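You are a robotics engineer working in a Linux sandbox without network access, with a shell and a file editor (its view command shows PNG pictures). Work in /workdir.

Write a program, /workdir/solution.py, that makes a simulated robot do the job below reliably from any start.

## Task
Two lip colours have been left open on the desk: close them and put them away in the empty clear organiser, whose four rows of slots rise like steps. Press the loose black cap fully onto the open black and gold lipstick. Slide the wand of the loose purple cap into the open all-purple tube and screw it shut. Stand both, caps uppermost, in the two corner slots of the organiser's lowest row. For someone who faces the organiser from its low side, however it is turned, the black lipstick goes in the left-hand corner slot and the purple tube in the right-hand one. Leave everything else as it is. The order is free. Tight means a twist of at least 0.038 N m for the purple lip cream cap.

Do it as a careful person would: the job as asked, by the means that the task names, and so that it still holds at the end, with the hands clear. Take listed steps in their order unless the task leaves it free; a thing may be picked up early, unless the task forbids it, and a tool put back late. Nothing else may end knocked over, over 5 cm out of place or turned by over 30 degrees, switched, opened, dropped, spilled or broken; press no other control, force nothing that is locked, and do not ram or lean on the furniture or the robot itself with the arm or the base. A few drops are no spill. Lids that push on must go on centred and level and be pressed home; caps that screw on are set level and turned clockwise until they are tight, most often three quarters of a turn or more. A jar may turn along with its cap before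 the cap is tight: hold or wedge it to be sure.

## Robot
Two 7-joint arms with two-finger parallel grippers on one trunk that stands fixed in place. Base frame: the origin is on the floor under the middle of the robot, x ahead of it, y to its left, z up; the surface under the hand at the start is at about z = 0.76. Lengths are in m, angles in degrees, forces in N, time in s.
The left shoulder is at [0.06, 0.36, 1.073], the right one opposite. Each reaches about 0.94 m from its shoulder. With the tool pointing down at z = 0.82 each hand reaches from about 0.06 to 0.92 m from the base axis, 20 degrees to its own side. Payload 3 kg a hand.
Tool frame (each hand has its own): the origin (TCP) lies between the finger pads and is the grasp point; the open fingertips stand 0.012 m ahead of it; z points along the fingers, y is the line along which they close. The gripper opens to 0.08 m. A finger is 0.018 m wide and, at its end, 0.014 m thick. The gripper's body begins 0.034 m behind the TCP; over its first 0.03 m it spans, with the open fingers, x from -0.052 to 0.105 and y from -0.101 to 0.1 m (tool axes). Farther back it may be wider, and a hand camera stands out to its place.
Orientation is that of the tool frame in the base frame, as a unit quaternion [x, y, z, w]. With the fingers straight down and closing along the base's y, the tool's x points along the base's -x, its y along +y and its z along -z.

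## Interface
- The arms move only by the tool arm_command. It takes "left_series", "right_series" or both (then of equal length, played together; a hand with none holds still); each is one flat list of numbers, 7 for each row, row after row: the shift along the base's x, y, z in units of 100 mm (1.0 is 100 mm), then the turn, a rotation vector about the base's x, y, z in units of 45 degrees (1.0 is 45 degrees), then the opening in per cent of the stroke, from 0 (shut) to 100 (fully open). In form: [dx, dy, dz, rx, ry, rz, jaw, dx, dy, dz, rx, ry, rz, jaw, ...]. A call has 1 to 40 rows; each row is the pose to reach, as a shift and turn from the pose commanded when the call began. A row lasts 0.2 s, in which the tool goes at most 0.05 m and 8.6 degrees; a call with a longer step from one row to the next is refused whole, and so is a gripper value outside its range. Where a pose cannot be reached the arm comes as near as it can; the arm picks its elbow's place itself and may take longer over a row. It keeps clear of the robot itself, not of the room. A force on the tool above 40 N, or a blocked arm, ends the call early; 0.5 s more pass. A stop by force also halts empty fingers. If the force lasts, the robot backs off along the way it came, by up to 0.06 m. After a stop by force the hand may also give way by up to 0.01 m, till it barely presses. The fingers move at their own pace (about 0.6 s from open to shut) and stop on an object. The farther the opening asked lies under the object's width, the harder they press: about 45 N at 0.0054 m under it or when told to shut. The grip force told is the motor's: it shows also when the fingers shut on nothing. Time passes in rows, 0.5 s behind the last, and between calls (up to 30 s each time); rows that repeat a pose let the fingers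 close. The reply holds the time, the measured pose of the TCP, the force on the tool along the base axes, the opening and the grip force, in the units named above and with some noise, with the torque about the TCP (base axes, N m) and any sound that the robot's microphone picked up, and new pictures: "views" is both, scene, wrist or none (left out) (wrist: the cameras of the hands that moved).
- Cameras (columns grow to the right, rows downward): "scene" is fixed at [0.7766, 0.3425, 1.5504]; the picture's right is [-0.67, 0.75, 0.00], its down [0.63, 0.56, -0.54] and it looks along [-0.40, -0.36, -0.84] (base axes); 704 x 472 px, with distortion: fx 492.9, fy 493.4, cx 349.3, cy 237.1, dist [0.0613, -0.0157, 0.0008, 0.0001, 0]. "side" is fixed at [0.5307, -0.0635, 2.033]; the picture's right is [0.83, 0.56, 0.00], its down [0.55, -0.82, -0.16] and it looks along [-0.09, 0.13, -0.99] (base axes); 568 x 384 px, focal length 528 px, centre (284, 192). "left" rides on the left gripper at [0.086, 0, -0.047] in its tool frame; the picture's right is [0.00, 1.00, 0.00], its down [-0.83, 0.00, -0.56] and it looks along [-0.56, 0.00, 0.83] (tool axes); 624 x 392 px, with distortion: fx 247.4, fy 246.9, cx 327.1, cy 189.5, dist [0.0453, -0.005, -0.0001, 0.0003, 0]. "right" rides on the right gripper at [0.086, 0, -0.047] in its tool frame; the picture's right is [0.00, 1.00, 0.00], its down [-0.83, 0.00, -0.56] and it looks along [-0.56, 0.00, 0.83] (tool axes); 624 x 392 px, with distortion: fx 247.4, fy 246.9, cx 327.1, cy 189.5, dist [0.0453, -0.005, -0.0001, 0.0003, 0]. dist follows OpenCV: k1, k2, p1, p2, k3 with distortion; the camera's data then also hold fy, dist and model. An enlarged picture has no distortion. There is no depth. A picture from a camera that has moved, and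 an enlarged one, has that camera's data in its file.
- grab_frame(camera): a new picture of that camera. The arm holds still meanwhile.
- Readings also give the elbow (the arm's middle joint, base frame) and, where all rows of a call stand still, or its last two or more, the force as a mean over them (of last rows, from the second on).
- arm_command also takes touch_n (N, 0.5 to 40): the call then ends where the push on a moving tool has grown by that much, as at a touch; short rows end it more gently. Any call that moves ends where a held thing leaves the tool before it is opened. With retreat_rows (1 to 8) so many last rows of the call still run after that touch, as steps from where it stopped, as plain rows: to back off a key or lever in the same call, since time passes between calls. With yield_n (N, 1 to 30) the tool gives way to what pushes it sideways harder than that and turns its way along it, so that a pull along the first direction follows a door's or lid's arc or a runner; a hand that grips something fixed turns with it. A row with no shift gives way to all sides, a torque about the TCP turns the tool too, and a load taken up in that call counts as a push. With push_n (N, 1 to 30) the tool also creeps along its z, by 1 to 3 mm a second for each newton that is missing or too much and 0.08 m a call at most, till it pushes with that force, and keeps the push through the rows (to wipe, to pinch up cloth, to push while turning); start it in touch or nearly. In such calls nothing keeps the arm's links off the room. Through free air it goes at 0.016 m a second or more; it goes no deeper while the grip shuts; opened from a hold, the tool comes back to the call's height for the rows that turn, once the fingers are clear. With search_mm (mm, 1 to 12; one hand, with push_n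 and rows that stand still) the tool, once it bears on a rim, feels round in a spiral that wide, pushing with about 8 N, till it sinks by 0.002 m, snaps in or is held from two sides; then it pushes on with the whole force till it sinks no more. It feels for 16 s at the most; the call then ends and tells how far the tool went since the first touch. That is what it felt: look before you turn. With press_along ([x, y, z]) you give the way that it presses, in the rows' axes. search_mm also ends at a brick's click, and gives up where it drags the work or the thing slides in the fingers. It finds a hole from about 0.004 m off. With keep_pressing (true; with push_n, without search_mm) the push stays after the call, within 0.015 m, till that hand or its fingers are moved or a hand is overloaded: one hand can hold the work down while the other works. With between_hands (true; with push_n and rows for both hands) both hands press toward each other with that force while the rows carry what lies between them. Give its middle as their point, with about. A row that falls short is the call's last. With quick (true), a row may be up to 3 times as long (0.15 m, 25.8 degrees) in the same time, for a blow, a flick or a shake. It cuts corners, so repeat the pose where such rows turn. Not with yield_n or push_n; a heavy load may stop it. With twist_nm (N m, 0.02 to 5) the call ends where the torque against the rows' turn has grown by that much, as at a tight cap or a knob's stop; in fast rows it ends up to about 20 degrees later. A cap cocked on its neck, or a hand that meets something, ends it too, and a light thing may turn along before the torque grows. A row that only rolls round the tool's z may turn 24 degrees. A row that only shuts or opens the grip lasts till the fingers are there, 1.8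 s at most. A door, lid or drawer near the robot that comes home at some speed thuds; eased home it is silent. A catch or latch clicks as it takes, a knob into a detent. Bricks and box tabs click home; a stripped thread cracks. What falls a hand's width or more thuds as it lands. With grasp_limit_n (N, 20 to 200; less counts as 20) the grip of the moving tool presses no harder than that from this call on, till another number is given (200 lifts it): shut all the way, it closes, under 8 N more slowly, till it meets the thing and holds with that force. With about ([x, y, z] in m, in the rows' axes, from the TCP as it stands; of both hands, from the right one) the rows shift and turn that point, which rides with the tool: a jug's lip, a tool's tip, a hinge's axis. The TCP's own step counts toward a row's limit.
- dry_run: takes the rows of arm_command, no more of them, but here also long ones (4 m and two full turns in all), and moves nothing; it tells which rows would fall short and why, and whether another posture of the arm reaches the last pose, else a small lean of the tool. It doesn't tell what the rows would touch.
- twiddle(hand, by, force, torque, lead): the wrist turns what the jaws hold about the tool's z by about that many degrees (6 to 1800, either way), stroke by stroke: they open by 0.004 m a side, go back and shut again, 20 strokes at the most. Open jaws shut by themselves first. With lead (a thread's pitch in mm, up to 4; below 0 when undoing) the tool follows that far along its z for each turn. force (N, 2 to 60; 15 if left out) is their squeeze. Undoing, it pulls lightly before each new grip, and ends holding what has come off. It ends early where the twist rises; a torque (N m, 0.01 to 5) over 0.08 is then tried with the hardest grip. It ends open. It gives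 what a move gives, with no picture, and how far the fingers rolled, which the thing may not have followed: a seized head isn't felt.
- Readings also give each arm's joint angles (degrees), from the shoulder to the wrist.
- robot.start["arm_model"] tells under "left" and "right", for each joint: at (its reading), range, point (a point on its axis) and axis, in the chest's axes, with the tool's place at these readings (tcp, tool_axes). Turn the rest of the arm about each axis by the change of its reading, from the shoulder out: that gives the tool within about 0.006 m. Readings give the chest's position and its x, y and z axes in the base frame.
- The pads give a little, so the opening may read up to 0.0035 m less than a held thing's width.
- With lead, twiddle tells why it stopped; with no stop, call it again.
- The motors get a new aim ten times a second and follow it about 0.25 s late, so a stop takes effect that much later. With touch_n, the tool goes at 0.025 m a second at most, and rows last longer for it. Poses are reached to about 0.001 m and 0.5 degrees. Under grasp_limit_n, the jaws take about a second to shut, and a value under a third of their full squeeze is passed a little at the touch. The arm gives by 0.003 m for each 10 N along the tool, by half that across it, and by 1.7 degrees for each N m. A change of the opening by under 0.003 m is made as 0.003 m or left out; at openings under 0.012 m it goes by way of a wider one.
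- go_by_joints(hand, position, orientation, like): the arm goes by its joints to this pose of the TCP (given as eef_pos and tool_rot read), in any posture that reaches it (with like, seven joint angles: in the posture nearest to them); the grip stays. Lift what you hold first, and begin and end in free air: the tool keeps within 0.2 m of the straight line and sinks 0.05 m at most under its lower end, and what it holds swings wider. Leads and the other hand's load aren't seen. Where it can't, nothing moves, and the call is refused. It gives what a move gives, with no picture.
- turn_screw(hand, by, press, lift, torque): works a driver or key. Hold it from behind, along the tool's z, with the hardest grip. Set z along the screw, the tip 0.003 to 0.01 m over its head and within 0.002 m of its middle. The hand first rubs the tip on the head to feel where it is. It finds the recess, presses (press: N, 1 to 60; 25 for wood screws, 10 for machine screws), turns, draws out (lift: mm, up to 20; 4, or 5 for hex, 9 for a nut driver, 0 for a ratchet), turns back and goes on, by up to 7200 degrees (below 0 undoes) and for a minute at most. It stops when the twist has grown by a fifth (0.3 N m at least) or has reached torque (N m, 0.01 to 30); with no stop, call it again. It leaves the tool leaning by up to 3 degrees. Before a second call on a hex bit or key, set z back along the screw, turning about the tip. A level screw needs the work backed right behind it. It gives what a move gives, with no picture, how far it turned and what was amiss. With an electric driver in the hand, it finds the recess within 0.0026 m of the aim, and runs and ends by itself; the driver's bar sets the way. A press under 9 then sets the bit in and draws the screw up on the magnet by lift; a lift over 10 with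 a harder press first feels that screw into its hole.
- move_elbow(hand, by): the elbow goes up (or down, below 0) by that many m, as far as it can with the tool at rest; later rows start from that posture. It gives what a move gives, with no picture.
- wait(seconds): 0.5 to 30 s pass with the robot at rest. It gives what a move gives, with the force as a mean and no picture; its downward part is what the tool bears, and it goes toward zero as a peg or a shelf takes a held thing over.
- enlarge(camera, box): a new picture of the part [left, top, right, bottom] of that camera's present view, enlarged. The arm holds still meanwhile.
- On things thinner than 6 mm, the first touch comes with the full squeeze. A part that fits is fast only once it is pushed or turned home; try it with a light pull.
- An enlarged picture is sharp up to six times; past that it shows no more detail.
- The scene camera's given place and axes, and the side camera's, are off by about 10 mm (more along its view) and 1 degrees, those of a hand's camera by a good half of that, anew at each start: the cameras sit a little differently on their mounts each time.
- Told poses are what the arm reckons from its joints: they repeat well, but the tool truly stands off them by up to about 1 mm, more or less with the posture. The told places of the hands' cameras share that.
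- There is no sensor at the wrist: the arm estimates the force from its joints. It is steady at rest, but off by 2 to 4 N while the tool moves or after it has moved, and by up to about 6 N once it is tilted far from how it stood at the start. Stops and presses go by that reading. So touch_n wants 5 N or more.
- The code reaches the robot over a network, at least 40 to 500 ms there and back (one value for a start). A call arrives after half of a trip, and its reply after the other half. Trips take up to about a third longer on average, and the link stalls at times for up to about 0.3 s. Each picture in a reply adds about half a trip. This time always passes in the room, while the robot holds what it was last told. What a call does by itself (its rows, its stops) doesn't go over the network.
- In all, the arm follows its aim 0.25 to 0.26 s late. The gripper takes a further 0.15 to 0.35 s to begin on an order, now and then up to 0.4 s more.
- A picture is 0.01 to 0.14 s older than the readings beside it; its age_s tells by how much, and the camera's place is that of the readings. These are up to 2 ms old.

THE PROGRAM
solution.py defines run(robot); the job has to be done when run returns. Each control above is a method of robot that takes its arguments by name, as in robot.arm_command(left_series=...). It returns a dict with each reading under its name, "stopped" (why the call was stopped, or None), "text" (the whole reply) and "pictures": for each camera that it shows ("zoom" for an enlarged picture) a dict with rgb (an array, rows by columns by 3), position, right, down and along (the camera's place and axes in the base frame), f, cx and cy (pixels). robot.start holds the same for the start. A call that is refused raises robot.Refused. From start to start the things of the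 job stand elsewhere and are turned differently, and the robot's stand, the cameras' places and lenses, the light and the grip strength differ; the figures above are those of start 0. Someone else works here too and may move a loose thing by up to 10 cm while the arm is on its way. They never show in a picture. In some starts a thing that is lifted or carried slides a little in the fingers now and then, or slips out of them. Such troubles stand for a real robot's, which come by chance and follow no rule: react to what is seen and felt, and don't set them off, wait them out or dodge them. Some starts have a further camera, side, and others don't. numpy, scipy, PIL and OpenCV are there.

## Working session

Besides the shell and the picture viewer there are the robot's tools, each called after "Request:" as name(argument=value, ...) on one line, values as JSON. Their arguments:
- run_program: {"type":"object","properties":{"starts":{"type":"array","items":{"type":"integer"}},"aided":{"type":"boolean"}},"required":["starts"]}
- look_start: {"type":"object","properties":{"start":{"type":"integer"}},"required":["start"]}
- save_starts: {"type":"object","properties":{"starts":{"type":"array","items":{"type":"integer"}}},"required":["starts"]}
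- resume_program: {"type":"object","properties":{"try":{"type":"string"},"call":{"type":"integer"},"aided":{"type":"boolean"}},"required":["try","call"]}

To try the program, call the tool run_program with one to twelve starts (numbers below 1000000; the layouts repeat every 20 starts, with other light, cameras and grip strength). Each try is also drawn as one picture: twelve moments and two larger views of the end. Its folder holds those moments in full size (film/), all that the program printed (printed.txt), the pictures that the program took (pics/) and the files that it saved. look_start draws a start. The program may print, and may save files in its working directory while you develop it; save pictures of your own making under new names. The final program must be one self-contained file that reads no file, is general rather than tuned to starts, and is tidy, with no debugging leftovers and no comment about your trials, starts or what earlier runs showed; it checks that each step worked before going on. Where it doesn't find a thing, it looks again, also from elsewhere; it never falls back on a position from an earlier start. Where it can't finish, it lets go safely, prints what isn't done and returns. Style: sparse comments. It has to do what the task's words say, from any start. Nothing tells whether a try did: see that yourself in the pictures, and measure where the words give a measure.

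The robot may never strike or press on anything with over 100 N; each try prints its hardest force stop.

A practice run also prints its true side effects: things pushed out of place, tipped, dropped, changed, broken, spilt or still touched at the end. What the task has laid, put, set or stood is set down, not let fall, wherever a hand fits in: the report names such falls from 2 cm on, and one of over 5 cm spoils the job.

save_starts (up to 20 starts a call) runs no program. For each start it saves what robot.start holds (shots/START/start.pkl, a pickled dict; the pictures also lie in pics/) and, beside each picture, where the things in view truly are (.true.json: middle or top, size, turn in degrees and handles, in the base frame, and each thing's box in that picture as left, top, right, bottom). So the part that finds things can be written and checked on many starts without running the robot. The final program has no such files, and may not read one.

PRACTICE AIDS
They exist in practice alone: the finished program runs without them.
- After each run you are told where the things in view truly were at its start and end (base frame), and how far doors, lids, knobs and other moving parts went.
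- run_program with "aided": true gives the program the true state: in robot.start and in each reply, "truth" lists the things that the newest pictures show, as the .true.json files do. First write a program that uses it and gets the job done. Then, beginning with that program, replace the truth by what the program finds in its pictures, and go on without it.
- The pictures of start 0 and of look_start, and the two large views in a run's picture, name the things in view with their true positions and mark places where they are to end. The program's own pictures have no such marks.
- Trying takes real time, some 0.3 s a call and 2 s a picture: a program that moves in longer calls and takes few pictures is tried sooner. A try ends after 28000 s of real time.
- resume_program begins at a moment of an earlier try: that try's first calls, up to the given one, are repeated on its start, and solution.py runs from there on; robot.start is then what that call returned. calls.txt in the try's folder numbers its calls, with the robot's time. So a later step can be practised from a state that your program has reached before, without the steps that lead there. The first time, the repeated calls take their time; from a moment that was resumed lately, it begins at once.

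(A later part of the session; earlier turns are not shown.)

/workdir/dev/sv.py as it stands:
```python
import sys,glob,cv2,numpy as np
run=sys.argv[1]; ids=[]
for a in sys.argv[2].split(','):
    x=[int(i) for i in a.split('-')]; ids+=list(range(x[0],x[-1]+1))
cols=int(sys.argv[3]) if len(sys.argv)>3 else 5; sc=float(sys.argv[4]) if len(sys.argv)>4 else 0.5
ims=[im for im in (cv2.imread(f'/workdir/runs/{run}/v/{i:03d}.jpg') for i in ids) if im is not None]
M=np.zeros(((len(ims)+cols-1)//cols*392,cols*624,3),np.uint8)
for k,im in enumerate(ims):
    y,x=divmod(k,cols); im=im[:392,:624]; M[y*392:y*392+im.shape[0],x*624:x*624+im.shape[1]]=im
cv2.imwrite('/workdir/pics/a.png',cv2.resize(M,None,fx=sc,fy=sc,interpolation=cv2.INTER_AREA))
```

```bash
cd /workdir && grep -v "travel" runs/013_start1/dev.log | sed -n 1,125p | cut -c1-170; python3 dev/sv.py 013_start1 0-19 5 0.5
```

```text
   2.9 c3   truth black lipstick ([0.548, 0.164, 0.773], -66.0, 0)
   2.9 c3   truth front row first slot ([0.603, 0.043, 0.763], -90.0, None)
   2.9 c3   truth purple lip cream ([0.437, -0.12, 0.768], -90.0, 90)
   2.9 c3   truth front row sixth slot ([0.603, -0.082, 0.763], -90.0, None)
   2.9 c3   truth black lipstick cap ([0.45, 0.18, 0.784], -90.0, 0)
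   2.9 c3   truth purple lip cream cap ([0.407, -0.22, 0.768], -90.0, 90)
   4.5 c4    . 2 l [ 519.6  199.8 1019.5] g 0.0198 Fl [3.4, -1.7, -1.1] Fr [0.7, -0.9, -1.2] j7 14.4 open<calibrate<prepare
   4.5 c5   fit pads p[-0.  0.  0.] a[1.0, 0.0, -0.0] q0.00/0.98
   6.0 c6    . 2 l [ 519.6  199.8 1019.5] g 0.0602 Fl [3.3, -1.6, -1.2] Fr [0.6, -0.9, -1.2] j7 14.4 open<calibrate<prepare
   6.0 c7   fit pads p[-0. -0.  0.] a[1.0, 0.0, 0.0] q0.00/1.00
   7.7 c8    . 2 l [ 519.6  199.8 1019.5] g 0.08 Fl [3.3, -1.6, -1.1] Fr [0.7, -0.9, -1.1] j7 14.4 open<calibrate<prepare
  12.2 c12    . 2 r [ 519.9 -200.3 1020.1] g 0.0202 Fl [2.9, -1.2, -1.6] Fr [-0.3, -0.7, 1.1] j7 14.5 open<calibrate<prepare
  12.2 c13   fit pads p[-0. -0.  0.] a[1.0, -0.0, -0.0] q0.00/1.00
  13.7 c14    . 2 r [ 519.9 -200.3 1020.1] g 0.0602 Fl [2.8, -1.2, -1.6] Fr [-0.3, -0.8, 1.2] j7 14.5 open<calibrate<prepare
  13.7 c15   fit pads p[-0. -0. -0.] a[1.0, 0.0, 0.0] q0.00/1.00
  15.1 c16    . 2 r [ 519.9 -200.3 1020.1] g 0.08 Fl [2.9, -1.1, -1.6] Fr [-0.4, -0.8, 1.2] j7 14.5 open<calibrate<prepare
  15.1 c16 >> locate black lipstick
  15.1 c17 look 0 l lookouts
  15.1 c18 look 1 l scan
  15.1 c18   best black cap p[451.7 179.1 759.9] a[-0.004, -0.0, 1.0] q0.85/0.85 others ['0.72', '0.07', '0.04', '0.03']
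  15.1 c19 look 2 l scan
  15.1 c19   best open lipstick p[448.6 176.4 760. ] a[0.003, -0.003, 1.0] q0.38/0.41 others ['0.16', '0.03', '0.02', '0.04']
  15.1 c20 look 3 l scan
  15.1 c20   best open lipstick p[549.7 163.  760. ] a[-0.002, -0.001, 1.0] q0.68/0.79 others ['0.53', '0.02', '0.05', '0.06', '0.02']
  15.1 c21 look 4 l scan
  15.1 c21   best open lipstick p[653.8 200.6 770. ] a[-0.994, 0.113, 0.0] q0.55/0.40 others ['0.07', '0.06', '0.03', '0.22', '0.10', '0.11']
  15.1 c21 >> locate_organiser
  22.1 c26 look 5 r lookouts
  22.1 c27 look 6 r locate_organiser
  22.1 c27   best organiser p[640.6 -20.1 760. ] a[1.0, -0.0, 0.0] q1.00/1.00 others ['1.00', '0.37', '0.12', '0.12']
  22.1 c28 look 7 r locate_organiser
  22.1 c28   best organiser p[640.5 -20.1 760. ] a[1.0, -0.001, 0.0] q1.00/0.99 others ['0.99', '0.34', '0.32', '0.13']
  22.1 c28 >> grasp left black cap 
  30.6 c31    . 2 l [499.8 330.  949.6] g 0.0358 Fl [0.4, -0.8, -0.6] Fr [-0.5, -0.6, -0.8] j7 3.8 open<grasp
  33.2 c34 look 8 l refresh
  33.2 c34   best black cap p[451.  179.3 760. ] a[-0.005, 0.002, 1.0] q0.95/0.96 others ['0.91', '0.91', '0.03']
  34.9 c35    . 5 l [450.  179.8 825.6] g 0.0358 Fl [1.3, -2.6, 0.2] Fr [-0.6, -1.0, -1.0] j7 28.7 move<grasp
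  34.9 c36 look 9 l refresh
  34.9 c36   best black cap p[450.5 179.2 759.9] a[-0.006, 0.003, 1.0] q0.97/1.00 others ['0.97', '0.97']
  36.0 c37    . 2 l [450.5 178.9 820.8] g 0.0358 Fl [1.5, -1.1, 1.0] Fr [-1.3, -1.5, -0.8] j7 29.4 move<settle<grasp
  37.0 c38    . 2 l [450.5 179.  820.8] g 0.0358 Fl [1.4, -1.3, 1.0] Fr [-1.3, -1.5, -0.9] j7 29.4 move<settle<grasp
  37.9 c39    . 2 l [450.1 179.7 820.8] g 0.0358 Fl [1.0, -1.4, 0.4] Fr [-1.3, -1.6, -0.8] j7 30.2 move<settle<grasp
  39.5 c40    . 5 l [450.3 179.6 800.9] g 0.0358 Fl [1.1, -1.3, 1.1] Fr [-1.0, -0.7, -0.4] j7 29.9 move<creep<grasp
  40.8 c41    . 2 l [450.5 179.6 800.9] g 0.0195 Fl [1.0, -1.3, 1.3] Fr [-1.0, -0.3, -0.8] j7 29.9 grip<grasp
  40.8 c41   keep left black cap p[-0.2 -0.  41. ] a[0.01, -0.0, -1.0] q0.00/0.00
  40.8 c41 >> join black lipstick
  44.1 c45   truth black lipstick cap ([0.549, 0.163, 0.854], -90.0, 1)
  44.1 c45 look 10 l refresh
  44.1 c45   best open lipstick p[548.9 163.2 760. ] a[-0.001, 0.002, 1.0] q0.73/0.89 others ['0.65', '0.65']
  44.1 c46   truth black lipstick cap ([0.549, 0.163, 0.853], -90.0, 1)
  44.1 c46 look 11 l check_load
  44.1 c46   best black cap p[549.6 162.4 829.4] a[-0.0, -0.004, 1.0] q0.68/0.89 others ['0.61', '0.61', '0.25']
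  44.1 c46   keep left black cap p[-0.1  0.  41.3] a[0.009, -0.0, -1.0] q0.00/0.00
  45.4 c47    . 2 l [549.  163.9 861.7] g 0.0195 Fl [-0.3, -0.7, 0.6] Fr [0.6, -2.1, -0.8] j7 25.8 move<settle<join
  46.3 c48    . 2 l [549.6 163.3 861.6] g 0.0195 Fl [0.2, 0.2, -0.2] Fr [0.6, -2.1, -0.8] j7 24.8 move<settle<join
  47.3 c49    . 2 l [548.9 163.8 861.6] g 0.0195 Fl [0.5, -0.2, 0.1] Fr [0.6, -2.2, -0.8] j7 25.8 move<settle<join
  47.3 c49 >> line_up black lipstick  
  47.3 c50   truth black lipstick cap ([0.548, 0.165, 0.845], -90.0, 1)
  47.3 c50 look 12 l measure
  47.3 c50   fit black cap p[548.5 164.  820.5] a[0.001, -0.004, 1.0] q0.64/0.93 open lipstick p[549.1 163.  759.6] a[0.001, 0.003, 1.0] q0.82/0.98
  47.3 c50   keep left black cap p[ 0.   0.  41.1] a[0.007, -0.0, -1.0] q0.00/0.00
  48.3 c51    . 2 l [549.4 163.2 857.5] g 0.0195 Fl [-0.1, -1.4, 0.7] Fr [0.6, -2.1, -0.8] j7 25.6 move<settle<line_up<join
  49.3 c52    . 2 l [549.5 163.3 857.5] g 0.0195 Fl [0.7, -1.2, 1.1] Fr [0.6, -2.2, -0.8] j7 24.9 move<settle<line_up<join
  50.2 c53    . 2 l [549.6 163.6 856.4] g 0.0195 Fl [0.5, -1.9, 1.4] Fr [0.6, -2.2, -0.8] j7 26.0 move<settle<line_up<join
  50.2 c54   truth black lipstick cap ([0.549, 0.164, 0.839], -90.0, 0)
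  50.2 c54 look 13 l measure
  50.2 c54   fit black cap p[549.3 163.8 815.3] a[-0.0, -0.005, 1.0] q0.78/0.90 open lipstick p[549.3 163.5 759.4] a[0.001, 0.003, 1.0] q0.80/0.98
  50.2 c54   keep left black cap p[-0.   0.  41.1] a[0.009, -0.0, -1.0] q0.00/0.00
  51.3 c55    . 2 l [549.7 163.6 857.5] g 0.0195 Fl [0.0, -1.7, 0.7] Fr [0.6, -2.1, -0.9] j7 24.9 move<settle<line_up<join
  52.2 c56    . 2 l [549.5 163.3 856.3] g 0.0195 Fl [0.0, -1.8, 0.3] Fr [0.7, -2.1, -0.9] j7 25.0 move<settle<line_up<join
  53.1 c57    . 2 l [550.2 163.5 857.7] g 0.0195 Fl [-0.4, -1.8, -0.1] Fr [0.6, -2.2, -0.9] j7 25.9 move<settle<line_up<join
  53.9 c58    . 1 l [550.1 163.5 856.3] g 0.0195 Fl [-0.3, -1.7, 0.2] Fr [0.6, -2.2, -0.9] j7 25.9 feed<join
  54.6 c59    . 1 l [550.3 163.5 855.4] g 0.0195 Fl [-0.1, -1.5, 0.1] Fr [0.5, -2.2, -0.8] j7 26.0 feed<join
  55.4 c60    . 1 l [550.2 163.6 854.3] g 0.0195 Fl [-0.3, -1.5, 0.3] Fr [0.6, -2.2, -0.8] j7 26.0 feed<join
  56.1 c61    . 1 l [550.3 163.6 853.7] g 0.0195 Fl [-0.3, -1.4, 0.8] Fr [0.5, -2.3, -0.9] j7 26.0 feed<join
  56.9 c62    . 1 l [550.3 163.4 853.6] g 0.0195 Fl [-0.5, -1.5, 2.3] Fr [0.5, -2.1, -0.8] j7 26.0 feed<join
  57.6 c63    . 1 l [550.4 163.3 853.5] g 0.0195 Fl [-0.8, -1.2, 5.0] Fr [0.5, -2.2, -0.8] j7 26.0 feed<join
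  58.4 c64    . 1 l [550.2 163.6 853.5] g 0.0195 Fl [-0.4, -1.6, 6.5] Fr [0.6, -2.1, -0.9] j7 25.9 feed<join
  59.1 c65    . 1 l [550.4 163.5 853.6] g 0.0195 Fl [-0.1, -1.5, 3.5] Fr [0.5, -2.1, -0.8] j7 26.0 feed<join
  59.1 c65 << feed (np.float64(0.004199691997056217), np.True_)
  59.1 c65 PRINT black lipstick: the black cap met the rim of the open lipstick
  59.1 c65 >> recover
  60.6 c66    . 5 l [549.7 163.4 912.2] g 0.0195 Fl [-0.1, -0.3, -1.2] Fr [0.5, -1.4, -1.0] j7 24.2 back_off<recover
  62.4 c67    . 6 r [ 499.4 -330.  1009.2] g 0.08 Fl [-0.2, -0.6, -1.2] Fr [0.0, -0.1, -0.3] j7 4.8 back_off<recover
  62.4 c67 >> locate black lipstick
  62.4 c67 >> locate_organiser
  62.4 c67 >> join black lipstick
  66.1 c72   truth black lipstick cap ([0.548, 0.164, 0.854], -90.0, 1)
  66.1 c72 look 14 l refresh
  66.1 c72   best open lipstick p[549.2 163.3 759.9] a[-0.001, 0.003, 1.0] q0.72/0.91 others ['0.65', '0.65']
  66.1 c73 look 15 l check_load
  66.1 c73   best black cap p[548.2 163.7 830. ] a[0.004, -0.004, 1.0] q0.66/0.92 others ['0.61', '0.61', '0.61']
  66.1 c73   keep left black cap p[ 0.1  0.  41.2] a[0.008, -0.0, -1.0] q0.00/0.00
  67.3 c74    . 2 l [549.6 164.  861.2] g 0.0195 Fl [0.2, -1.6, 0.1] Fr [-0.6, 0.5, -0.5] j7 25.3 move<settle<join
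  68.3 c75    . 2 l [549.5 163.9 861.4] g 0.0195 Fl [0.2, -1.6, 0.2] Fr [-0.6, 0.5, -0.6] j7 25.3 move<settle<join
  69.2 c76    . 2 l [549.3 162.8 862.1] g 0.0195 Fl [0.6, -1.7, 0.2] Fr [-0.7, 0.5, -0.6] j7 26.1 move<settle<join
  69.2 c76 >> line_up black lipstick  
  69.2 c77   truth black lipstick cap ([0.549, 0.163, 0.845], -90.0, 0)
  69.2 c77 look 16 l measure
  69.2 c77   fit black cap p[549.2 162.9 821. ] a[-0.005, -0.002, 1.0] q0.64/0.91 open lipstick p[549.6 163.4 759.6] a[0.0, 0.003, 1.0] q0.79/0.97
  69.2 c77   keep left black cap p[ 0.1  0.  41.1] a[0.005, -0.0, -1.0] q0.00/0.00
  70.3 c78    . 2 l [549.6 164.  857.2] g 0.0195 Fl [-0.5, -1.7, 0.0] Fr [-0.9, 0.1, -0.2] j7 25.4 move<settle<line_up<join
  71.2 c79    . 2 l [550.  163.3 857.1] g 0.0195 Fl [-0.2, -1.6, -0.2] Fr [-0.9, 0.2, -0.3] j7 25.5 move<settle<line_up<join
  72.2 c80    . 2 l [550.1 163.4 857.1] g 0.0195 Fl [-0.1, -1.6, -0.1] Fr [-0.9, 0.1, -0.3] j7 25.5 move<settle<line_up<join
  72.2 c81   truth black lipstick cap ([0.549, 0.164, 0.84], -90.0, 0)
  72.2 c81 look 17 l measure
  72.2 c81   fit black cap p[549.8 163.3 816. ] a[-0.0, 0.003, 1.0] q0.77/0.86 open lipstick p[549.4 163.3 759.4] a[0.001, 0.003, 1.0] q0.85/0.93
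  72.2 c81   keep left black cap p[-0.   0.  41.1] a[0.007, -0.0, -1.0] q0.00/0.00
  73.2 c82    . 2 l [549.8 164.1 856.1] g 0.0195 Fl [-0.1, -1.6, 0.3] Fr [-0.8, 0.2, -0.2] j7 25.5 move<settle<line_up<join
  74.2 c83    . 2 l [549.6 164.1 857.1] g 0.0195 Fl [0.1, -1.6, 0.1] Fr [-0.9, 0.2, -0.2] j7 25.0 move<settle<line_up<join
  75.1 c84    . 2 l [550.3 163.2 857.1] g 0.0195 Fl [0.0, -1.1, 0.3] Fr [-0.8, 0.1, -0.2] j7 25.5 move<settle<line_up<join
  75.8 c85    . 1 l [550.  163.3 855.8] g 0.0195 Fl [0.0, -0.9, 0.3] Fr [-1.0, 0.2, -0.3] j7 25.6 feed<join
  76.6 c86    . 1 l [550.1 163.3 854.8] g 0.0195 Fl [0.4, -0.9, 0.8] Fr [-1.0, 0.1, -0.2] j7 25.6 feed<join
  77.3 c87    . 1 l [550.3 163.2 853.8] g 0.0195 Fl [-0.2, -0.4, 1.2] Fr [-1.0, 0.1, -0.3] j7 25.6 feed<join
  78.1 c88    . 1 l [550.4 163.1 853.6] g 0.0195 Fl [-0.3, -0.5, 2.8] Fr [-1.0, 0.1, -0.4] j7 25.6 feed<join
  78.8 c89    . 1 l [550.3 163.1 853.6] g 0.0195 Fl [-0.4, -0.4, 3.9] Fr [-0.9, 0.1, -0.2] j7 25.6 feed<join
  79.6 c90    . 1 l [550.5 163.  853.5] g 0.0195 Fl [-0.6, -0.1, 6.0] Fr [-0.9, 0.1, -0.4] j7 25.7 feed<join
  80.3 c91    . 1 l [550.7 162.9 853.5] g 0.0195 Fl [-0.7, -0.1, 8.2] Fr [-0.8, 0.2, -0.2] j7 25.7 feed<join
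  81.1 c92    . 1 l [550.7 162.9 853.5] g 0.0195 Fl [-0.1, -0.2, 4.3] Fr [-1.0, 0.0, -0.3] j7 25.7 feed<join
  81.1 c92 << feed (np.float64(0.003600289070824685), np.True_)
  81.1 c92 PRINT black lipstick: the black cap met the rim of the open lipstick
  81.1 c92 >> recover
  82.6 c93    . 5 l [549.8 163.8 912.3] g 0.0195 Fl [-0.4, -0.6, -1.5] Fr [-0.4, -0.3, -0.1] j7 23.8 back_off<recover
  84.3 c94    . 6 r [ 499.9 -329.  1010.5] g 0.08 Fl [-0.3, -0.8, -1.5] Fr [-0.6, -0.6, -1.9] j7 4.2 back_off<recover
  84.3 c94 >> locate black lipstick
```

View /workdir/pics/a.png

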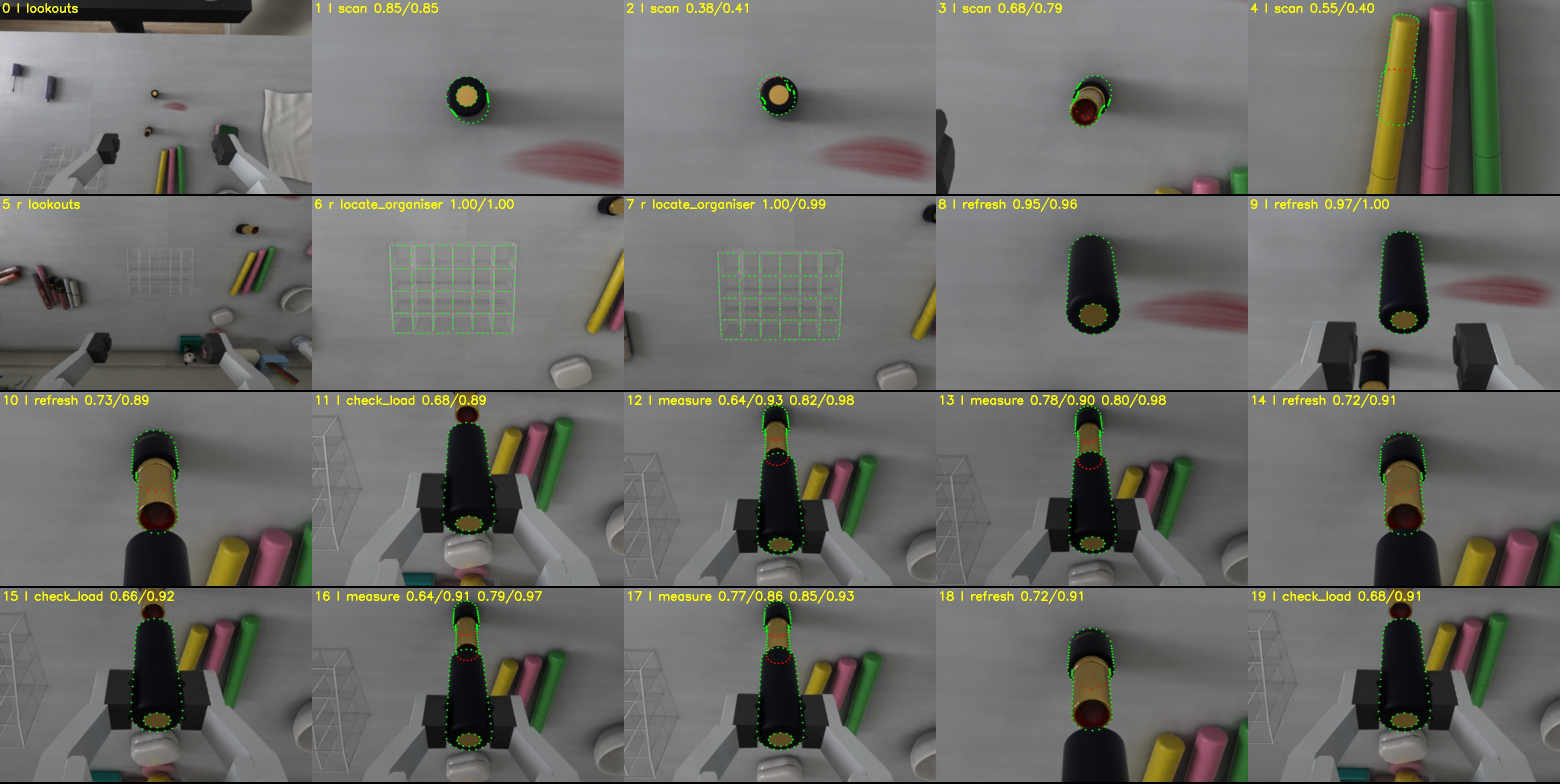

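```bash
cd /workdir && grep -v "travel\|settle\|truth\|keep" runs/013_start1/dev.log | awk '$1>118' | sed -e 's/<complete//; s/np.float64//; s/ j7//' | awk '{ if ($0 ~ /feed</) { n++; if (n%2) next }; print }' | cut -c1-190 | sed -n 1,175p
```

```text
 121.2 c140    . 1 l [550.3 163.7 854.6] g 0.0195 Fl [2.2, -1.6, -0.2] Fr [-0.9, -1.4, -0.3] 25.5 feed<join
 122.7 c142    . 1 l [549.9 163.5 852.3] g 0.0195 Fl [2.5, -1.6, 0.3] Fr [-0.9, -1.4, -0.5] 25.6 feed<join
 124.2 c144    . 1 l [549.9 163.7 850.1] g 0.0195 Fl [2.3, -0.9, 1.0] Fr [-0.9, -1.5, -0.4] 25.6 feed<join
 125.6 c146    . 1 l [550.  163.6 848.3] g 0.0195 Fl [2.1, -1.0, 1.2] Fr [-0.7, -1.6, -0.6] 25.7 feed<join
 127.1 c148    . 1 l [550.1 163.5 846.1] g 0.0195 Fl [2.2, -0.8, 1.0] Fr [-0.5, -1.6, -0.7] 25.8 feed<join
 127.1 c148 << feed ((0.009899758536011534), np.False_)
 128.5 c149    . 4 l [550.5 162.8 831. ] g 0.0195 Fl [1.6, -0.8, -0.3] Fr [-0.7, -1.5, -0.6] 26.3 move<creep<join
 128.5 c149 >> press
 130.0 c151    . 1 l [549.7 162.6 828.8] g 0.0195 Fl [2.3, -1.1, 0.1] Fr [-0.6, -1.4, -0.6] 26.4 feed<press<join
 131.4 c153    . 1 l [551.2 162.4 828. ] g 0.0195 Fl [1.1, -0.6, 2.4] Fr [-0.6, -1.3, -0.6] 26.5 feed<press<join
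 132.9 c155    . 1 l [549.7 162.9 824.6] g 0.0195 Fl [1.5, -1.0, -0.6] Fr [-0.7, -1.4, -0.6] 26.5 feed<press<join
 134.4 c157    . 1 l [551.5 162.8 823.1] g 0.0195 Fl [0.8, -0.6, 1.8] Fr [-0.7, -1.2, -1.0] 26.5 feed<press<join
 135.9 c159    . 1 l [550.7 162.8 823.1] g 0.0195 Fl [1.2, -0.1, 5.6] Fr [-0.8, -1.2, -0.9] 26.6 feed<press<join
 137.4 c161    . 1 l [550.7 162.4 822.8] g 0.0195 Fl [2.4, 0.3, 9.3] Fr [-0.8, -1.2, -0.9] 26.7 feed<press<join
 138.9 c163    . 1 l [550.8 162.7 821.8] g 0.0195 Fl [1.5, 0.2, 11.5] Fr [-0.7, -1.1, -1.0] 26.8 feed<press<join
 140.4 c165    . 1 l [551.  162.4 821.8] g 0.0195 Fl [0.6, 0.7, 16.0] Fr [-0.8, -1.1, -1.0] 26.8 feed<press<join
 141.9 c167    . 1 l [551.4 162.5 821.7] g 0.0195 Fl [0.7, -0.1, 19.8] Fr [-0.8, -1.2, -1.0] 26.7 feed<press<join
 143.4 c169    . 1 l [551.9 162.2 821.4] g 0.0195 Fl [0.1, 0.2, 23.7] Fr [-0.8, -1.1, -1.0] 26.7 feed<press<join
 145.3 c171    . 3 l [550.4 163.3 821.9] g 0.0195 Fl [3.0, -0.2, 5.5] Fr [-0.8, -1.3, -1.0] 26.6 feed<press<join
 145.3 c171 << feed ((0.009602536209817233), np.True_)
 145.3 c171 >> put_away black lipstick
 145.3 c171 >> locate_organiser
 148.9 c175 look 26 l check_load
 148.9 c175   best closed lipstick p[603.1  42.6 809.9] a[-0.008, -0.001, 1.0] q0.79/0.97 others ['0.77', '0.77', '0.20']
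 148.9 c176 look 27 l refresh
 148.9 c176   best organiser p[640.1 -20.8 760.5] a[1.0, -0.002, 0.0] q1.00/0.83 others ['0.83']
 151.1 c178    . 2 l [603.1  41.4 863.4] g 0.0195 Fl [1.0, 0.7, 0.6] Fr [-0.1, -1.2, -0.3] 36.4 move<creep<put_away
 152.6 c180    . 1 l [603.   41.4 859.2] g 0.0195 Fl [0.7, 0.4, 0.8] Fr [-0.2, -1.2, -0.4] 36.4 feed<put_away
 154.1 c182    . 1 l [602.9  41.7 854.7] g 0.0195 Fl [-0.2, 0.2, 0.5] Fr [-0.3, -1.2, -0.2] 36.5 feed<put_away
 155.6 c184    . 1 l [603.   41.4 851.4] g 0.0195 Fl [-0.1, -0.5, 0.8] Fr [-0.2, -1.4, -0.3] 36.6 feed<put_away
 157.1 c186    . 1 l [603.5  41.4 847.7] g 0.0195 Fl [-0.4, -1.3, 0.1] Fr [-0.1, -1.4, -0.3] 36.6 feed<put_away
 158.5 c188    . 1 l [603.4  41.3 843.3] g 0.0195 Fl [0.3, -1.4, 0.6] Fr [-0.2, -1.2, -0.3] 36.7 feed<put_away
 158.5 c188 << feed ((0.020099999999999896), np.False_)
 159.7 c189    . 3 l [602.8  42.  831.7] g 0.0195 Fl [0.7, -0.6, 0.6] Fr [-0.2, -1.3, -0.2] 36.2 move<creep<put_away
 161.2 c191    . 1 l [602.8  42.  829.7] g 0.0195 Fl [1.3, -0.4, 0.4] Fr [-0.1, -1.3, -0.3] 36.3 feed<put_away
 162.7 c193    . 1 l [602.7  42.  827.2] g 0.0195 Fl [1.3, -0.9, 0.8] Fr [-0.3, -1.3, -0.3] 36.3 feed<put_away
 164.2 c195    . 1 l [602.6  41.9 825.2] g 0.0195 Fl [1.2, -0.9, 0.2] Fr [-0.2, -1.3, -0.2] 36.4 feed<put_away
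 165.7 c197    . 1 l [603.   41.9 824.8] g 0.0195 Fl [1.5, -0.5, 2.7] Fr [-0.2, -1.3, -0.2] 36.4 feed<put_away
 167.1 c199    . 1 l [603.1  41.7 824.8] g 0.0195 Fl [1.1, -0.4, 3.6] Fr [-0.2, -1.2, -0.3] 36.4 feed<put_away
 167.1 c199 << feed ((0.006900000000000017), np.True_)
 168.5 c200    . 2 l [602.7  41.9 823.4] g 0.0355 Fl [1.0, -1.1, 0.7] Fr [-0.2, -1.2, -0.3] 36.4 open<put_away
 170.2 c201    . 6 l [602.6  42.4 874. ] g 0.0355 Fl [-1.0, 0.5, -0.3] Fr [-0.1, -1.2, -0.3] 35.4 put_away
 170.2 c202 look 28 l refresh
 170.2 c202   best closed lipstick p[602.5  41.5 763.2] a[-0.008, 0.001, 1.0] q0.92/1.00 others ['0.92', '0.92', '0.01']
 170.2 c202 >> locate purple lip cream
 176.2 c207 look 29 r lookouts
 176.2 c208 look 30 r scan
 176.2 c208   best purple cap p[ 400.6 -220.2  768.4] a[-1.0, 0.002, 0.0] q0.96/0.62 others ['0.60', '0.15', '0.02']
 176.2 c209 look 31 r scan
 176.2 c209   best open tube p[ 400.6 -120.3  768.1] a[1.0, 0.002, 0.0] q0.85/0.88 others ['0.05', '0.02', '0.03', '0.75', '0.23', '0.05']
 176.2 c209 >> locate_organiser
 176.2 c209 >> present purple cap
 176.2 c209 >> grasp right purple cap 
 179.2 c210    . 2 r [ 520.2 -199.7 1019.4] g 0.0362 Fl [1.2, -1.0, 0.1] Fr [-0.3, -1.9, 0.5] 14.1 open<grasp<present
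 181.7 c213 look 32 r refresh
 181.7 c213   best purple cap p[ 400.3 -220.1  768.3] a[-1.0, 0.0, 0.0] q1.00/0.88 others ['0.88', '0.88']
 183.5 c214    . 5 r [ 409.8 -220.1  796.8] g 0.0362 Fl [1.1, -0.6, -0.6] Fr [-1.7, -2.0, 1.0] 10.7 move<grasp<present
 183.5 c215 look 33 r refresh
 183.5 c215   best purple cap p[ 400.2 -220.   768.2] a[-1.0, 0.002, 0.0] q1.00/0.86 others ['0.86', '0.85']
 186.3 c217    . 6 r [ 397.5 -220.4  776.2] g 0.0362 Fl [1.2, -0.7, -0.6] Fr [-0.9, -1.7, 1.0] 9.5 move<creep<grasp<present
 187.7 c218    . 2 r [ 397.3 -220.2  776.3] g 0.016 Fl [1.1, -0.8, -0.5] Fr [-0.6, -2.8, 0.0] 10.1 grip<grasp<present
 195.0 c222 look 34 r check_load
 195.0 c222   best purple cap p[489.   -1.9 938.5] a[0.398, 0.647, 0.651] q0.43/0.94 others ['0.40', '0.19']
 195.0 c222 >> take_over
 200.7 c225    . 5 l [514.5  40.9 981.9] g 0.0355 Fl [0.2, -2.1, -1.8] Fr [0.9, -0.1, 1.2] -83.1 move<embrace<take_over
 200.7 c226 look 35 l measure
 200.7 c227 look 36 r measure
 200.7 c227   fit purple cap p[489.9  -2.7 939.4] a[0.389, 0.662, 0.641] q0.67/0.96
 203.6 c229    . 5 l [501.7  17.6 959. ] g 0.0355 Fl [0.4, -3.4, -0.9] Fr [2.0, 0.2, 0.3] -84.5 move<creep<embrace<take_over
 207.9 c233    . 2 l [501.6  17.7 959.5] g 0.016 Fl [1.4, -2.8, -0.2] Fr [0.8, -0.4, 1.6] -85.1 grip<take_over
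 209.2 c234    . 2 r [493.1  -6.7 944.7] g 0.0358 Fl [0.6, -2.8, -0.3] Fr [1.6, -0.4, 1.0] 62.8 open<take_over
 210.8 c235    . 5 r [499.5 -55.9 951.8] g 0.0358 Fl [0.6, -2.8, -0.3] Fr [1.7, 0.7, 1.0] 63.4 back_off<take_over
 211.9 c236    . 3 l [513.2  37.8 979.3] g 0.016 Fl [-0.6, -2.7, -2.6] Fr [1.6, 0.2, 0.6] -84.2 back_off<take_over
 211.9 c236 >> present open tube
 211.9 c236 >> grasp right open tube 
 221.4 c241 look 37 r refresh
 221.4 c241   best open tube p[ 399.7 -120.   767.9] a[1.0, -0.0, 0.0] q0.83/0.87 others ['0.72', '0.72']
 223.1 c242    . 5 r [ 409.3 -120.2  796.9] g 0.0358 Fl [-0.5, -0.9, -1.0] Fr [-0.9, -1.4, -0.6] 89.7 move<grasp<present
 223.1 c243 look 38 r refresh
 223.1 c243   best open tube p[ 399.9 -120.   768.1] a[1.0, -0.002, -0.001] q0.86/0.88 others ['0.76', '0.76']
 228.0 c247    . 6 r [ 422.1 -120.4  775.7] g 0.0358 Fl [-0.9, -1.0, -1.0] Fr [-1.1, -2.4, -0.4] 90.4 move<creep<grasp<present
 229.3 c248    . 2 r [ 421.9 -120.5  775.7] g 0.016 Fl [-0.8, -1.1, -0.8] Fr [-1.4, -1.7, -0.7] 90.4 grip<grasp<present
 234.8 c252 look 39 r check_load
 234.8 c252   best open tube p[481.7 -16.  925.9] a[0.373, 0.688, 0.622] q0.77/0.94 others ['0.71', '0.73']
 234.8 c252 >> join purple lip cream
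 237.8 c255 look 40 l check_load
 237.8 c255   best purple cap p[ 538.    87.  1018.5] a[0.408, 0.693, 0.593] q0.93/0.86 others ['0.80', '0.73']
 241.2 c258 >> line_up purple lip cream  
 241.2 c259 look 41 l measure
 241.2 c260 look 42 r measure
 241.2 c260   fit purple cap p[ 529.4   73.1 1006.6] a[0.341, 0.689, 0.64] q0.85/0.84 open tube p[482.9 -17.3 925.8] a[0.36, 0.705, 0.611] q0.45/0.62
 242.4 c262 look 43 l measure
 242.4 c263 look 44 r measure
 242.4 c263   fit purple cap p[ 527.9   70.7 1001.9] a[0.358, 0.702, 0.616] q0.85/0.84 open tube p[482.8 -17.6 925.6] a[0.359, 0.705, 0.612] q0.46/0.65
 247.0 c268    . 1 l [ 537.9   89.7 1020.7] g 0.016 Fl [2.3, -3.1, -0.5] Fr [1.2, 0.0, -0.2] 6.3 feed<join
 248.5 c270    . 1 l [ 537.5   89.  1020.5] g 0.016 Fl [2.2, -2.3, -0.7] Fr [0.6, -1.0, -0.7] 6.3 feed<join
 250.0 c272    . 1 l [ 537.    89.2 1018.9] g 0.016 Fl [3.6, -1.7, 2.1] Fr [-0.6, -2.1, -3.9] 5.9 feed<join
 250.0 c272 << feed ((0.004277122682682675), np.True_)
 250.0 c272 PRINT purple lip cream: the purple cap met the rim of the open tube
 250.0 c272 >> recover
 251.5 c273    . 5 l [ 557.7  131.2 1054.4] g 0.016 Fl [1.7, -2.5, -2.1] Fr [1.2, 0.7, 0.9] 7.2 back_off<recover
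 251.5 c273 >> locate purple lip cream
 251.5 c273 >> locate_organiser
 251.5 c273 >> present open tube
 251.5 c274 look 45 r check_load
 251.5 c274   best open tube p[481.8 -15.9 926.2] a[0.371, 0.692, 0.619] q0.77/0.92 others ['0.71', '0.58', '0.40']
 251.5 c274 >> join purple lip cream
 253.5 c277 look 46 l check_load
 253.5 c277   best purple cap p[ 538.1   88.7 1018.3] a[0.406, 0.7, 0.588] q0.93/0.85 others ['0.77', '0.74', '0.78']
 256.9 c280 >> line_up purple lip cream  
 256.9 c281 look 47 l measure
 256.9 c282 look 48 r measure
 256.9 c282   fit purple cap p[ 529.8   73.1 1006.5] a[0.338, 0.696, 0.634] q0.85/0.81 open tube p[482.8 -17.2 926. ] a[0.36, 0.705, 0.61] q0.47/0.65
 260.0 c286 look 49 l measure
 260.0 c287 look 50 r measure
 260.0 c287   fit purple cap p[ 527.7   71.5 1002.1] a[0.356, 0.711, 0.607] q0.88/0.81 open tube p[482.3 -17.  926.1] a[0.364, 0.702, 0.612] q0.47/0.64
 263.0 c291 look 51 l measure
 263.0 c292 look 52 r measure
 263.0 c292   fit purple cap p[ 528.2   70.6 1001.6] a[0.362, 0.7, 0.615] q0.89/0.84 open tube p[482.4 -17.2 926.1] a[0.362, 0.705, 0.609] q0.43/0.64
 266.1 c296 look 53 l measure
 266.1 c297 look 54 r measure
 266.1 c297   fit purple cap p[ 527.5   70.3 1002.7] a[0.354, 0.711, 0.608] q0.86/0.85 open tube p[482.6 -17.2 926.1] a[0.361, 0.706, 0.61] q0.41/0.64
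 270.6 c302    . 1 l [ 538.2   91.1 1020.7] g 0.016 Fl [2.1, -2.5, -1.3] Fr [0.8, -1.3, 0.0] 5.6 feed<join
 272.1 c304    . 1 l [ 536.6   90.4 1020.1] g 0.016 Fl [3.4, -2.4, 0.1] Fr [-0.1, -1.1, -0.2] 5.5 feed<join
 273.6 c306    . 1 l [ 536.9   89.2 1019.3] g 0.016 Fl [3.2, -0.1, 2.3] Fr [0.8, -2.4, -2.4] 5.6 feed<join
 275.1 c308    . 1 l [ 536.    87.4 1017.2] g 0.016 Fl [2.6, -3.4, 1.4] Fr [-0.3, 0.1, -1.9] 5.3 feed<join
 276.6 c310    . 1 l [ 534.6   86.  1016.4] g 0.016 Fl [3.5, -2.5, 0.0] Fr [-1.1, -0.5, -0.8] 5.3 feed<join
 276.6 c310 << feed ((0.0097063275196806), np.False_)
 279.1 c311    . 10 l [521.1  58.8 993. ] g 0.016 Fl [3.4, -1.9, 0.3] Fr [-0.7, 0.1, -1.5] 5.1 move<creep<join
 279.1 c311 >> line_up purple lip cream  
 279.1 c312 look 55 l measure
 279.1 c313 look 56 r measure
 279.1 c313   fit purple cap p[509.8  36.8 973.3] a[0.359, 0.703, 0.614] q0.77/0.94 open tube p[481.9 -16.  925.4] a[0.379, 0.674, 0.634] q0.66/0.93
 282.2 c317 look 57 l measure
 282.2 c318 look 58 r measure
 282.2 c318   fit purple cap p[511.1  35.3 974. ] a[0.385, 0.676, 0.629] q0.74/0.98 open tube p[482.1 -16.2 926. ] a[0.381, 0.672, 0.634] q0.69/0.92
 286.8 c323    . 1 l [522.3  53.7 992.5] g 0.016 Fl [1.3, -1.0, -2.1] Fr [0.7, -0.5, 0.1] 7.6 feed<join
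 288.2 c325    . 1 l [522.3  53.1 991.7] g 0.016 Fl [0.7, -0.9, -1.5] Fr [1.3, -0.7, -0.3] 7.6 feed<join
 289.7 c327    . 1 l [520.7  51.8 990.5] g 0.016 Fl [1.4, -0.9, -1.4] Fr [1.0, -0.5, -0.2] 7.5 feed<join
 291.2 c329    . 1 l [520.2  50.1 989.4] g 0.016 Fl [0.8, -1.0, -1.4] Fr [0.9, 0.5, 0.5] 7.5 feed<join
 292.7 c331    . 1 l [520.4  49.1 987.9] g 0.016 Fl [-0.9, 0.1, 1.3] Fr [3.0, -0.9, -1.5] 7.4 feed<join
 294.2 c333    . 1 l [519.5  48.9 987.8] g 0.016 Fl [1.0, 1.7, 2.0] Fr [-0.2, -3.2, -1.7] 7.4 feed<join
 295.7 c335    . 1 l [519.7  49.1 987.5] g 0.016 Fl [0.8, 1.1, 2.9] Fr [-0.4, -3.0, -3.3] 7.3 feed<join
 295.7 c335 << feed ((0.010266598223584878), np.True_)
 297.1 c336    . 2 l [519.   48.5 986.5] g 0.0358 Fl [0.2, -1.1, -0.8] Fr [1.0, 1.1, 0.5] 7.2 open<join
 297.1 c336 >> screw purple lip cream 
 319.5 c340    . twiddle l [517.4  48.1 986.2] g 0.0262 Fl [2.2, -2.4, -2.8] Fr [1.6, -0.4, 0.9] -172.4 screw<join fingers rolled: 360.0 strokes: 3
 338.6 c341    . twiddle l [517.1  48.1 986.3] g 0.0262 Fl [1.0, -2.4, -2.1] Fr [2.4, 0.1, 1.1] 0.8 screw<join fingers rolled: 2.0 strokes: 2 stopped: the twist at the wrist rose to the torq
 339.9 c342    . 2 l [517.1  48.  986.3] g 0.0362 Fl [0.8, -2.5, -2.1] Fr [2.3, 0.1, 1.0] 0.8 open<screw<join
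 341.1 c343    . 3 l [ 530.3   71.8 1009.3] g 0.0362 Fl [0.0, -3.3, -3.5] Fr [2.4, 0.0, 0.9] 1.7 back_off<screw<join
 341.1 c344 look 59 l measure
 341.1 c345 look 60 r measure
 341.1 c345   fit purple cap p[507.   28.  966.8] a[0.379, 0.677, 0.631] q0.77/0.98 open tube p[482.1 -16.6 925.2] a[0.378, 0.677, 0.631] q0.42/0.89
 341.1 c345 << tilt_for 0
 341.1 c345 >> take_over 
 344.4 c346    . 12 l [ 531.7   71.9 1009.1] g 0.0362 Fl [0.2, -2.5, -0.7] Fr [2.7, 0.1, 0.2] -82.4 move<embrace<take_over
 344.4 c347 look 61 l measure
 344.4 c348 look 62 r measure
 344.4 c348   fit closed tube p[481.8 -17.3 926. ] a[0.381, 0.676, 0.631] q0.72/0.96
 347.4 c350    . 5 l [518.6  47.4 986.6] g 0.0362 Fl [1.6, -1.0, -1.2] Fr [2.0, 0.5, -0.2] -83.1 move<creep<embrace<take_over
 350.9 c353    . 2 l [518.6  47.6 986.9] g 0.016 Fl [0.9, -2.9, -1.7] Fr [1.4, -0.4, -0.1] -83.5 grip<take_over
 352.2 c354    . 2 r [492.7  -5.9 943.7] g 0.0358 Fl [0.9, -2.9, -1.7] Fr [1.6, -0.4, 0.0] 68.2 open<take_over
 353.8 c355    . 5 r [499.7 -55.2 951.6] g 0.0358 Fl [0.8, -2.9, -1.8] Fr [1.7, 0.2, 0.3] 66.9 back_off<take_over
 354.9 c356    . 3 l [ 529.7   68.5 1005.2] g 0.016 Fl [1.9, -4.5, -3.3] Fr [2.2, 0.7, 0.1] -83.0 back_off<take_over
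 354.9 c356 >> put_away purple lip cream
 354.9 c356 >> locate_organiser
 363.8 c361 look 63 l check_load
 363.8 c361   best closed tube p[600.7 -84.7 808.8] a[0.01, 0.012, 1.0] q0.65/0.90 others ['0.58', '0.54', '0.56']
 363.8 c362 look 64 l refresh
 363.8 c362   best organiser p[640.2 -21.1 760.3] a[1.0, -0.001, 0.0] q1.00/0.84 others ['0.84']
 368.0 c366    . 3 l [602.6 -83.5 896.9] g 0.016 Fl [-0.7, -1.7, 1.4] Fr [-0.2, -1.1, 0.2] 39.4 move<creep<put_away
 369.5 c368    . 1 l [602.8 -84.  893.3] g 0.016 Fl [-0.7, -0.9, 1.6] Fr [-0.1, -1.0, 0.4] 39.4 feed<put_away
 371.0 c370    . 1 l [602.3 -83.4 889.6] g 0.016 Fl [-0.5, -1.6, 1.0] Fr [-0.2, -0.9, 0.4] 39.4 feed<put_away
 372.5 c372    . 1 l [602.3 -83.4 885.9] g 0.016 Fl [-1.2, -1.9, 1.3] Fr [-0.1, -1.0, 0.3] 39.4 feed<put_away
 374.0 c374    . 1 l [602.7 -83.8 881.4] g 0.016 Fl [-0.2, -1.3, 1.6] Fr [-0.1, -1.0, 0.4] 39.4 feed<put_away
```

```bash
cd /workdir && ls runs/013_start1/v/*.jpg | wc -l; python3 dev/sv.py 013_start1 26-80 7 0.4
```

```text
66[ WARN:0@0.059] global loadsave.cpp:275 findDecoder imread_('/workdir/runs/013_start1/v/066.jpg'): can't open/read file: check file path/integrity
[ WARN:0@0.059] global loadsave.cpp:275 findDecoder imread_('/workdir/runs/013_start1/v/067.jpg'): can't open/read file: check file path/integrity
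[ WARN:0@0.059] global loadsave.cpp:275 findDecoder imread_('/workdir/runs/013_start1/v/068.jpg'): can't open/read file: check file path/integrity
[ WARN:0@0.059] global loadsave.cpp:275 findDecoder imread_('/workdir/runs/013_start1/v/069.jpg'): can't open/read file: check file path/integrity
[ WARN:0@0.059] global loadsave.cpp:275 findDecoder imread_('/workdir/runs/013_start1/v/070.jpg'): can't open/read file: check file path/integrity
[ WARN:0@0.059] global loadsave.cpp:275 findDecoder imread_('/workdir/runs/013_start1/v/071.jpg'): can't open/read file: check file path/integrity
[ WARN:0@0.059] global loadsave.cpp:275 findDecoder imread_('/workdir/runs/013_start1/v/072.jpg'): can't open/read file: check file path/integrity
[ WARN:0@0.059] global loadsave.cpp:275 findDecoder imread_('/workdir/runs/013_start1/v/073.jpg'): can't open/read file: check file path/integrity
[ WARN:0@0.059] global loadsave.cpp:275 findDecoder imread_('/workdir/runs/013_start1/v/074.jpg'): can't open/read file: check file path/integrity
[ WARN:0@0.059] global loadsave.cpp:275 findDecoder imread_('/workdir/runs/013_start1/v/075.jpg'): can't open/read file: check file path/integrity
[ WARN:0@0.059] global loadsave.cpp:275 findDecoder imread_('/workdir/runs/013_start1/v/076.jpg'): can't open/read file: check file path/integrity
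[ WARN:0@0.059] global loadsave.cpp:275 findDecoder imread_('/workdir/runs/013_start1/v/077.jpg'): can't open/read file: check file path/integrity
[ WARN:0@0.059] global loadsave.cpp:275 findDecoder imread_('/workdir/runs/013_start1/v/078.jpg'): can't open/read file: check file path/integrity
[ WARN:0@0.059] global loadsave.cpp:275 findDecoder imread_('/workdir/runs/013_start1/v/079.jpg'): can't open/read file: check file path/integrity
[ WARN:0@0.059] global loadsave.cpp:275 findDecoder imread_('/workdir/runs/013_start1/v/080.jpg'): can't open/read file: check file path/integrity
```

View /workdir/pics/a.png

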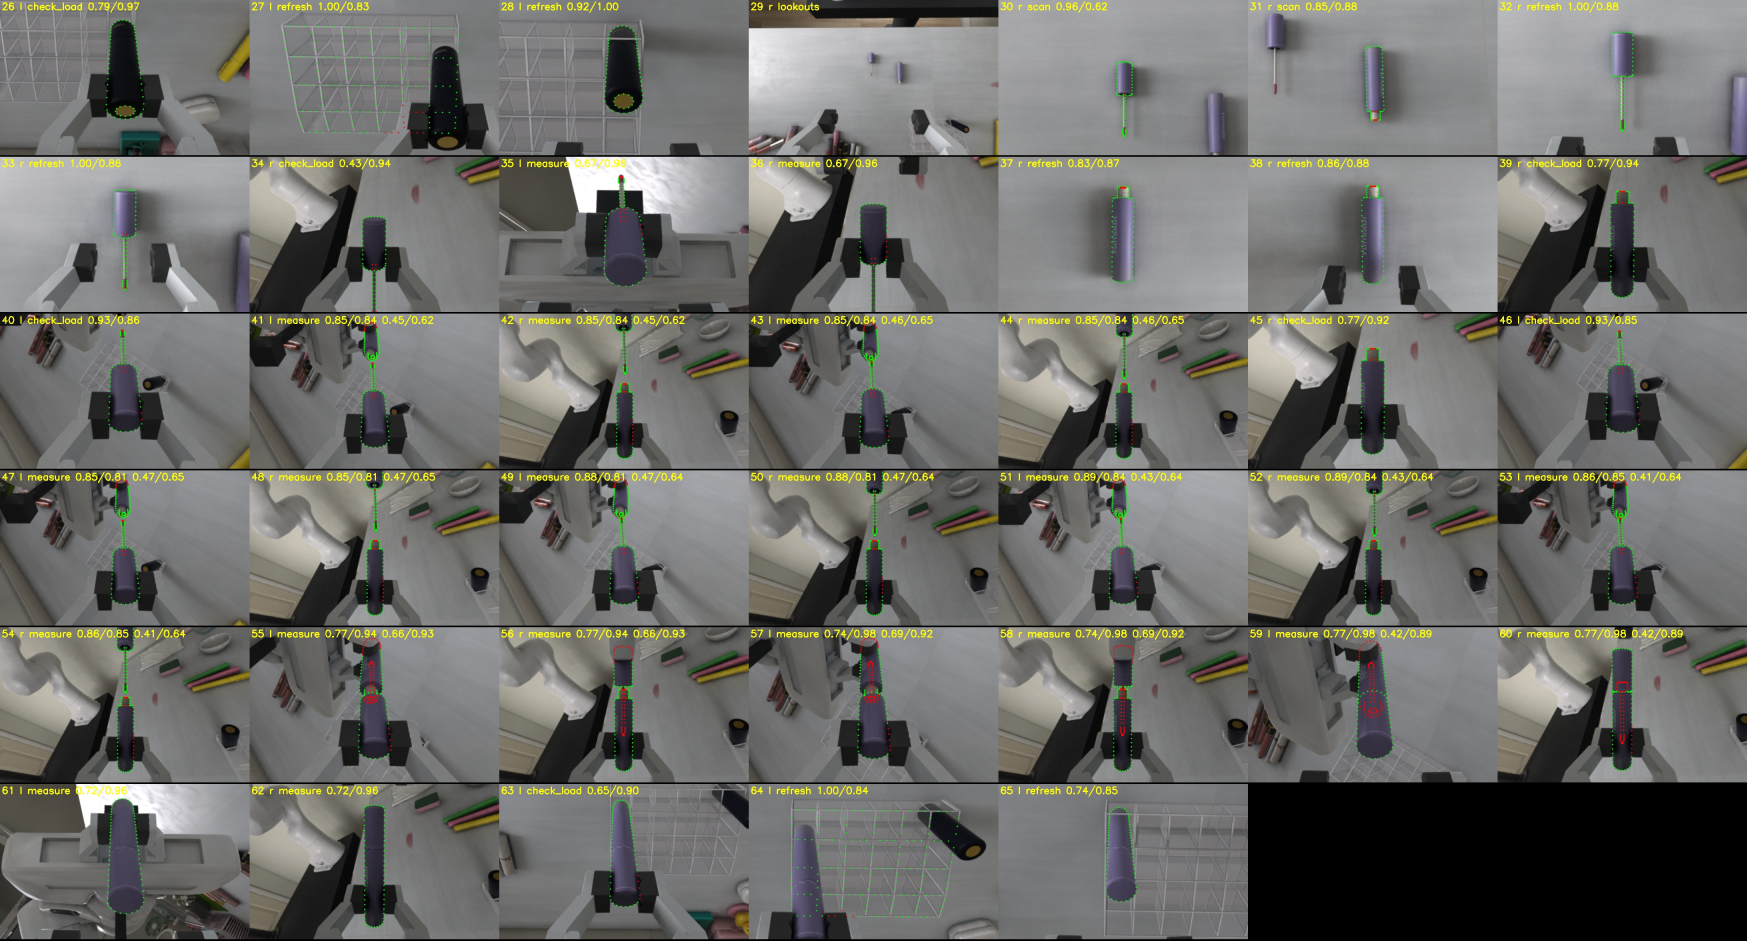

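```bash
cd /workdir && python3 dev/sv.py 013_start1 39,40,41,42,57,58 3 1.0
```

```text
(no output)
```

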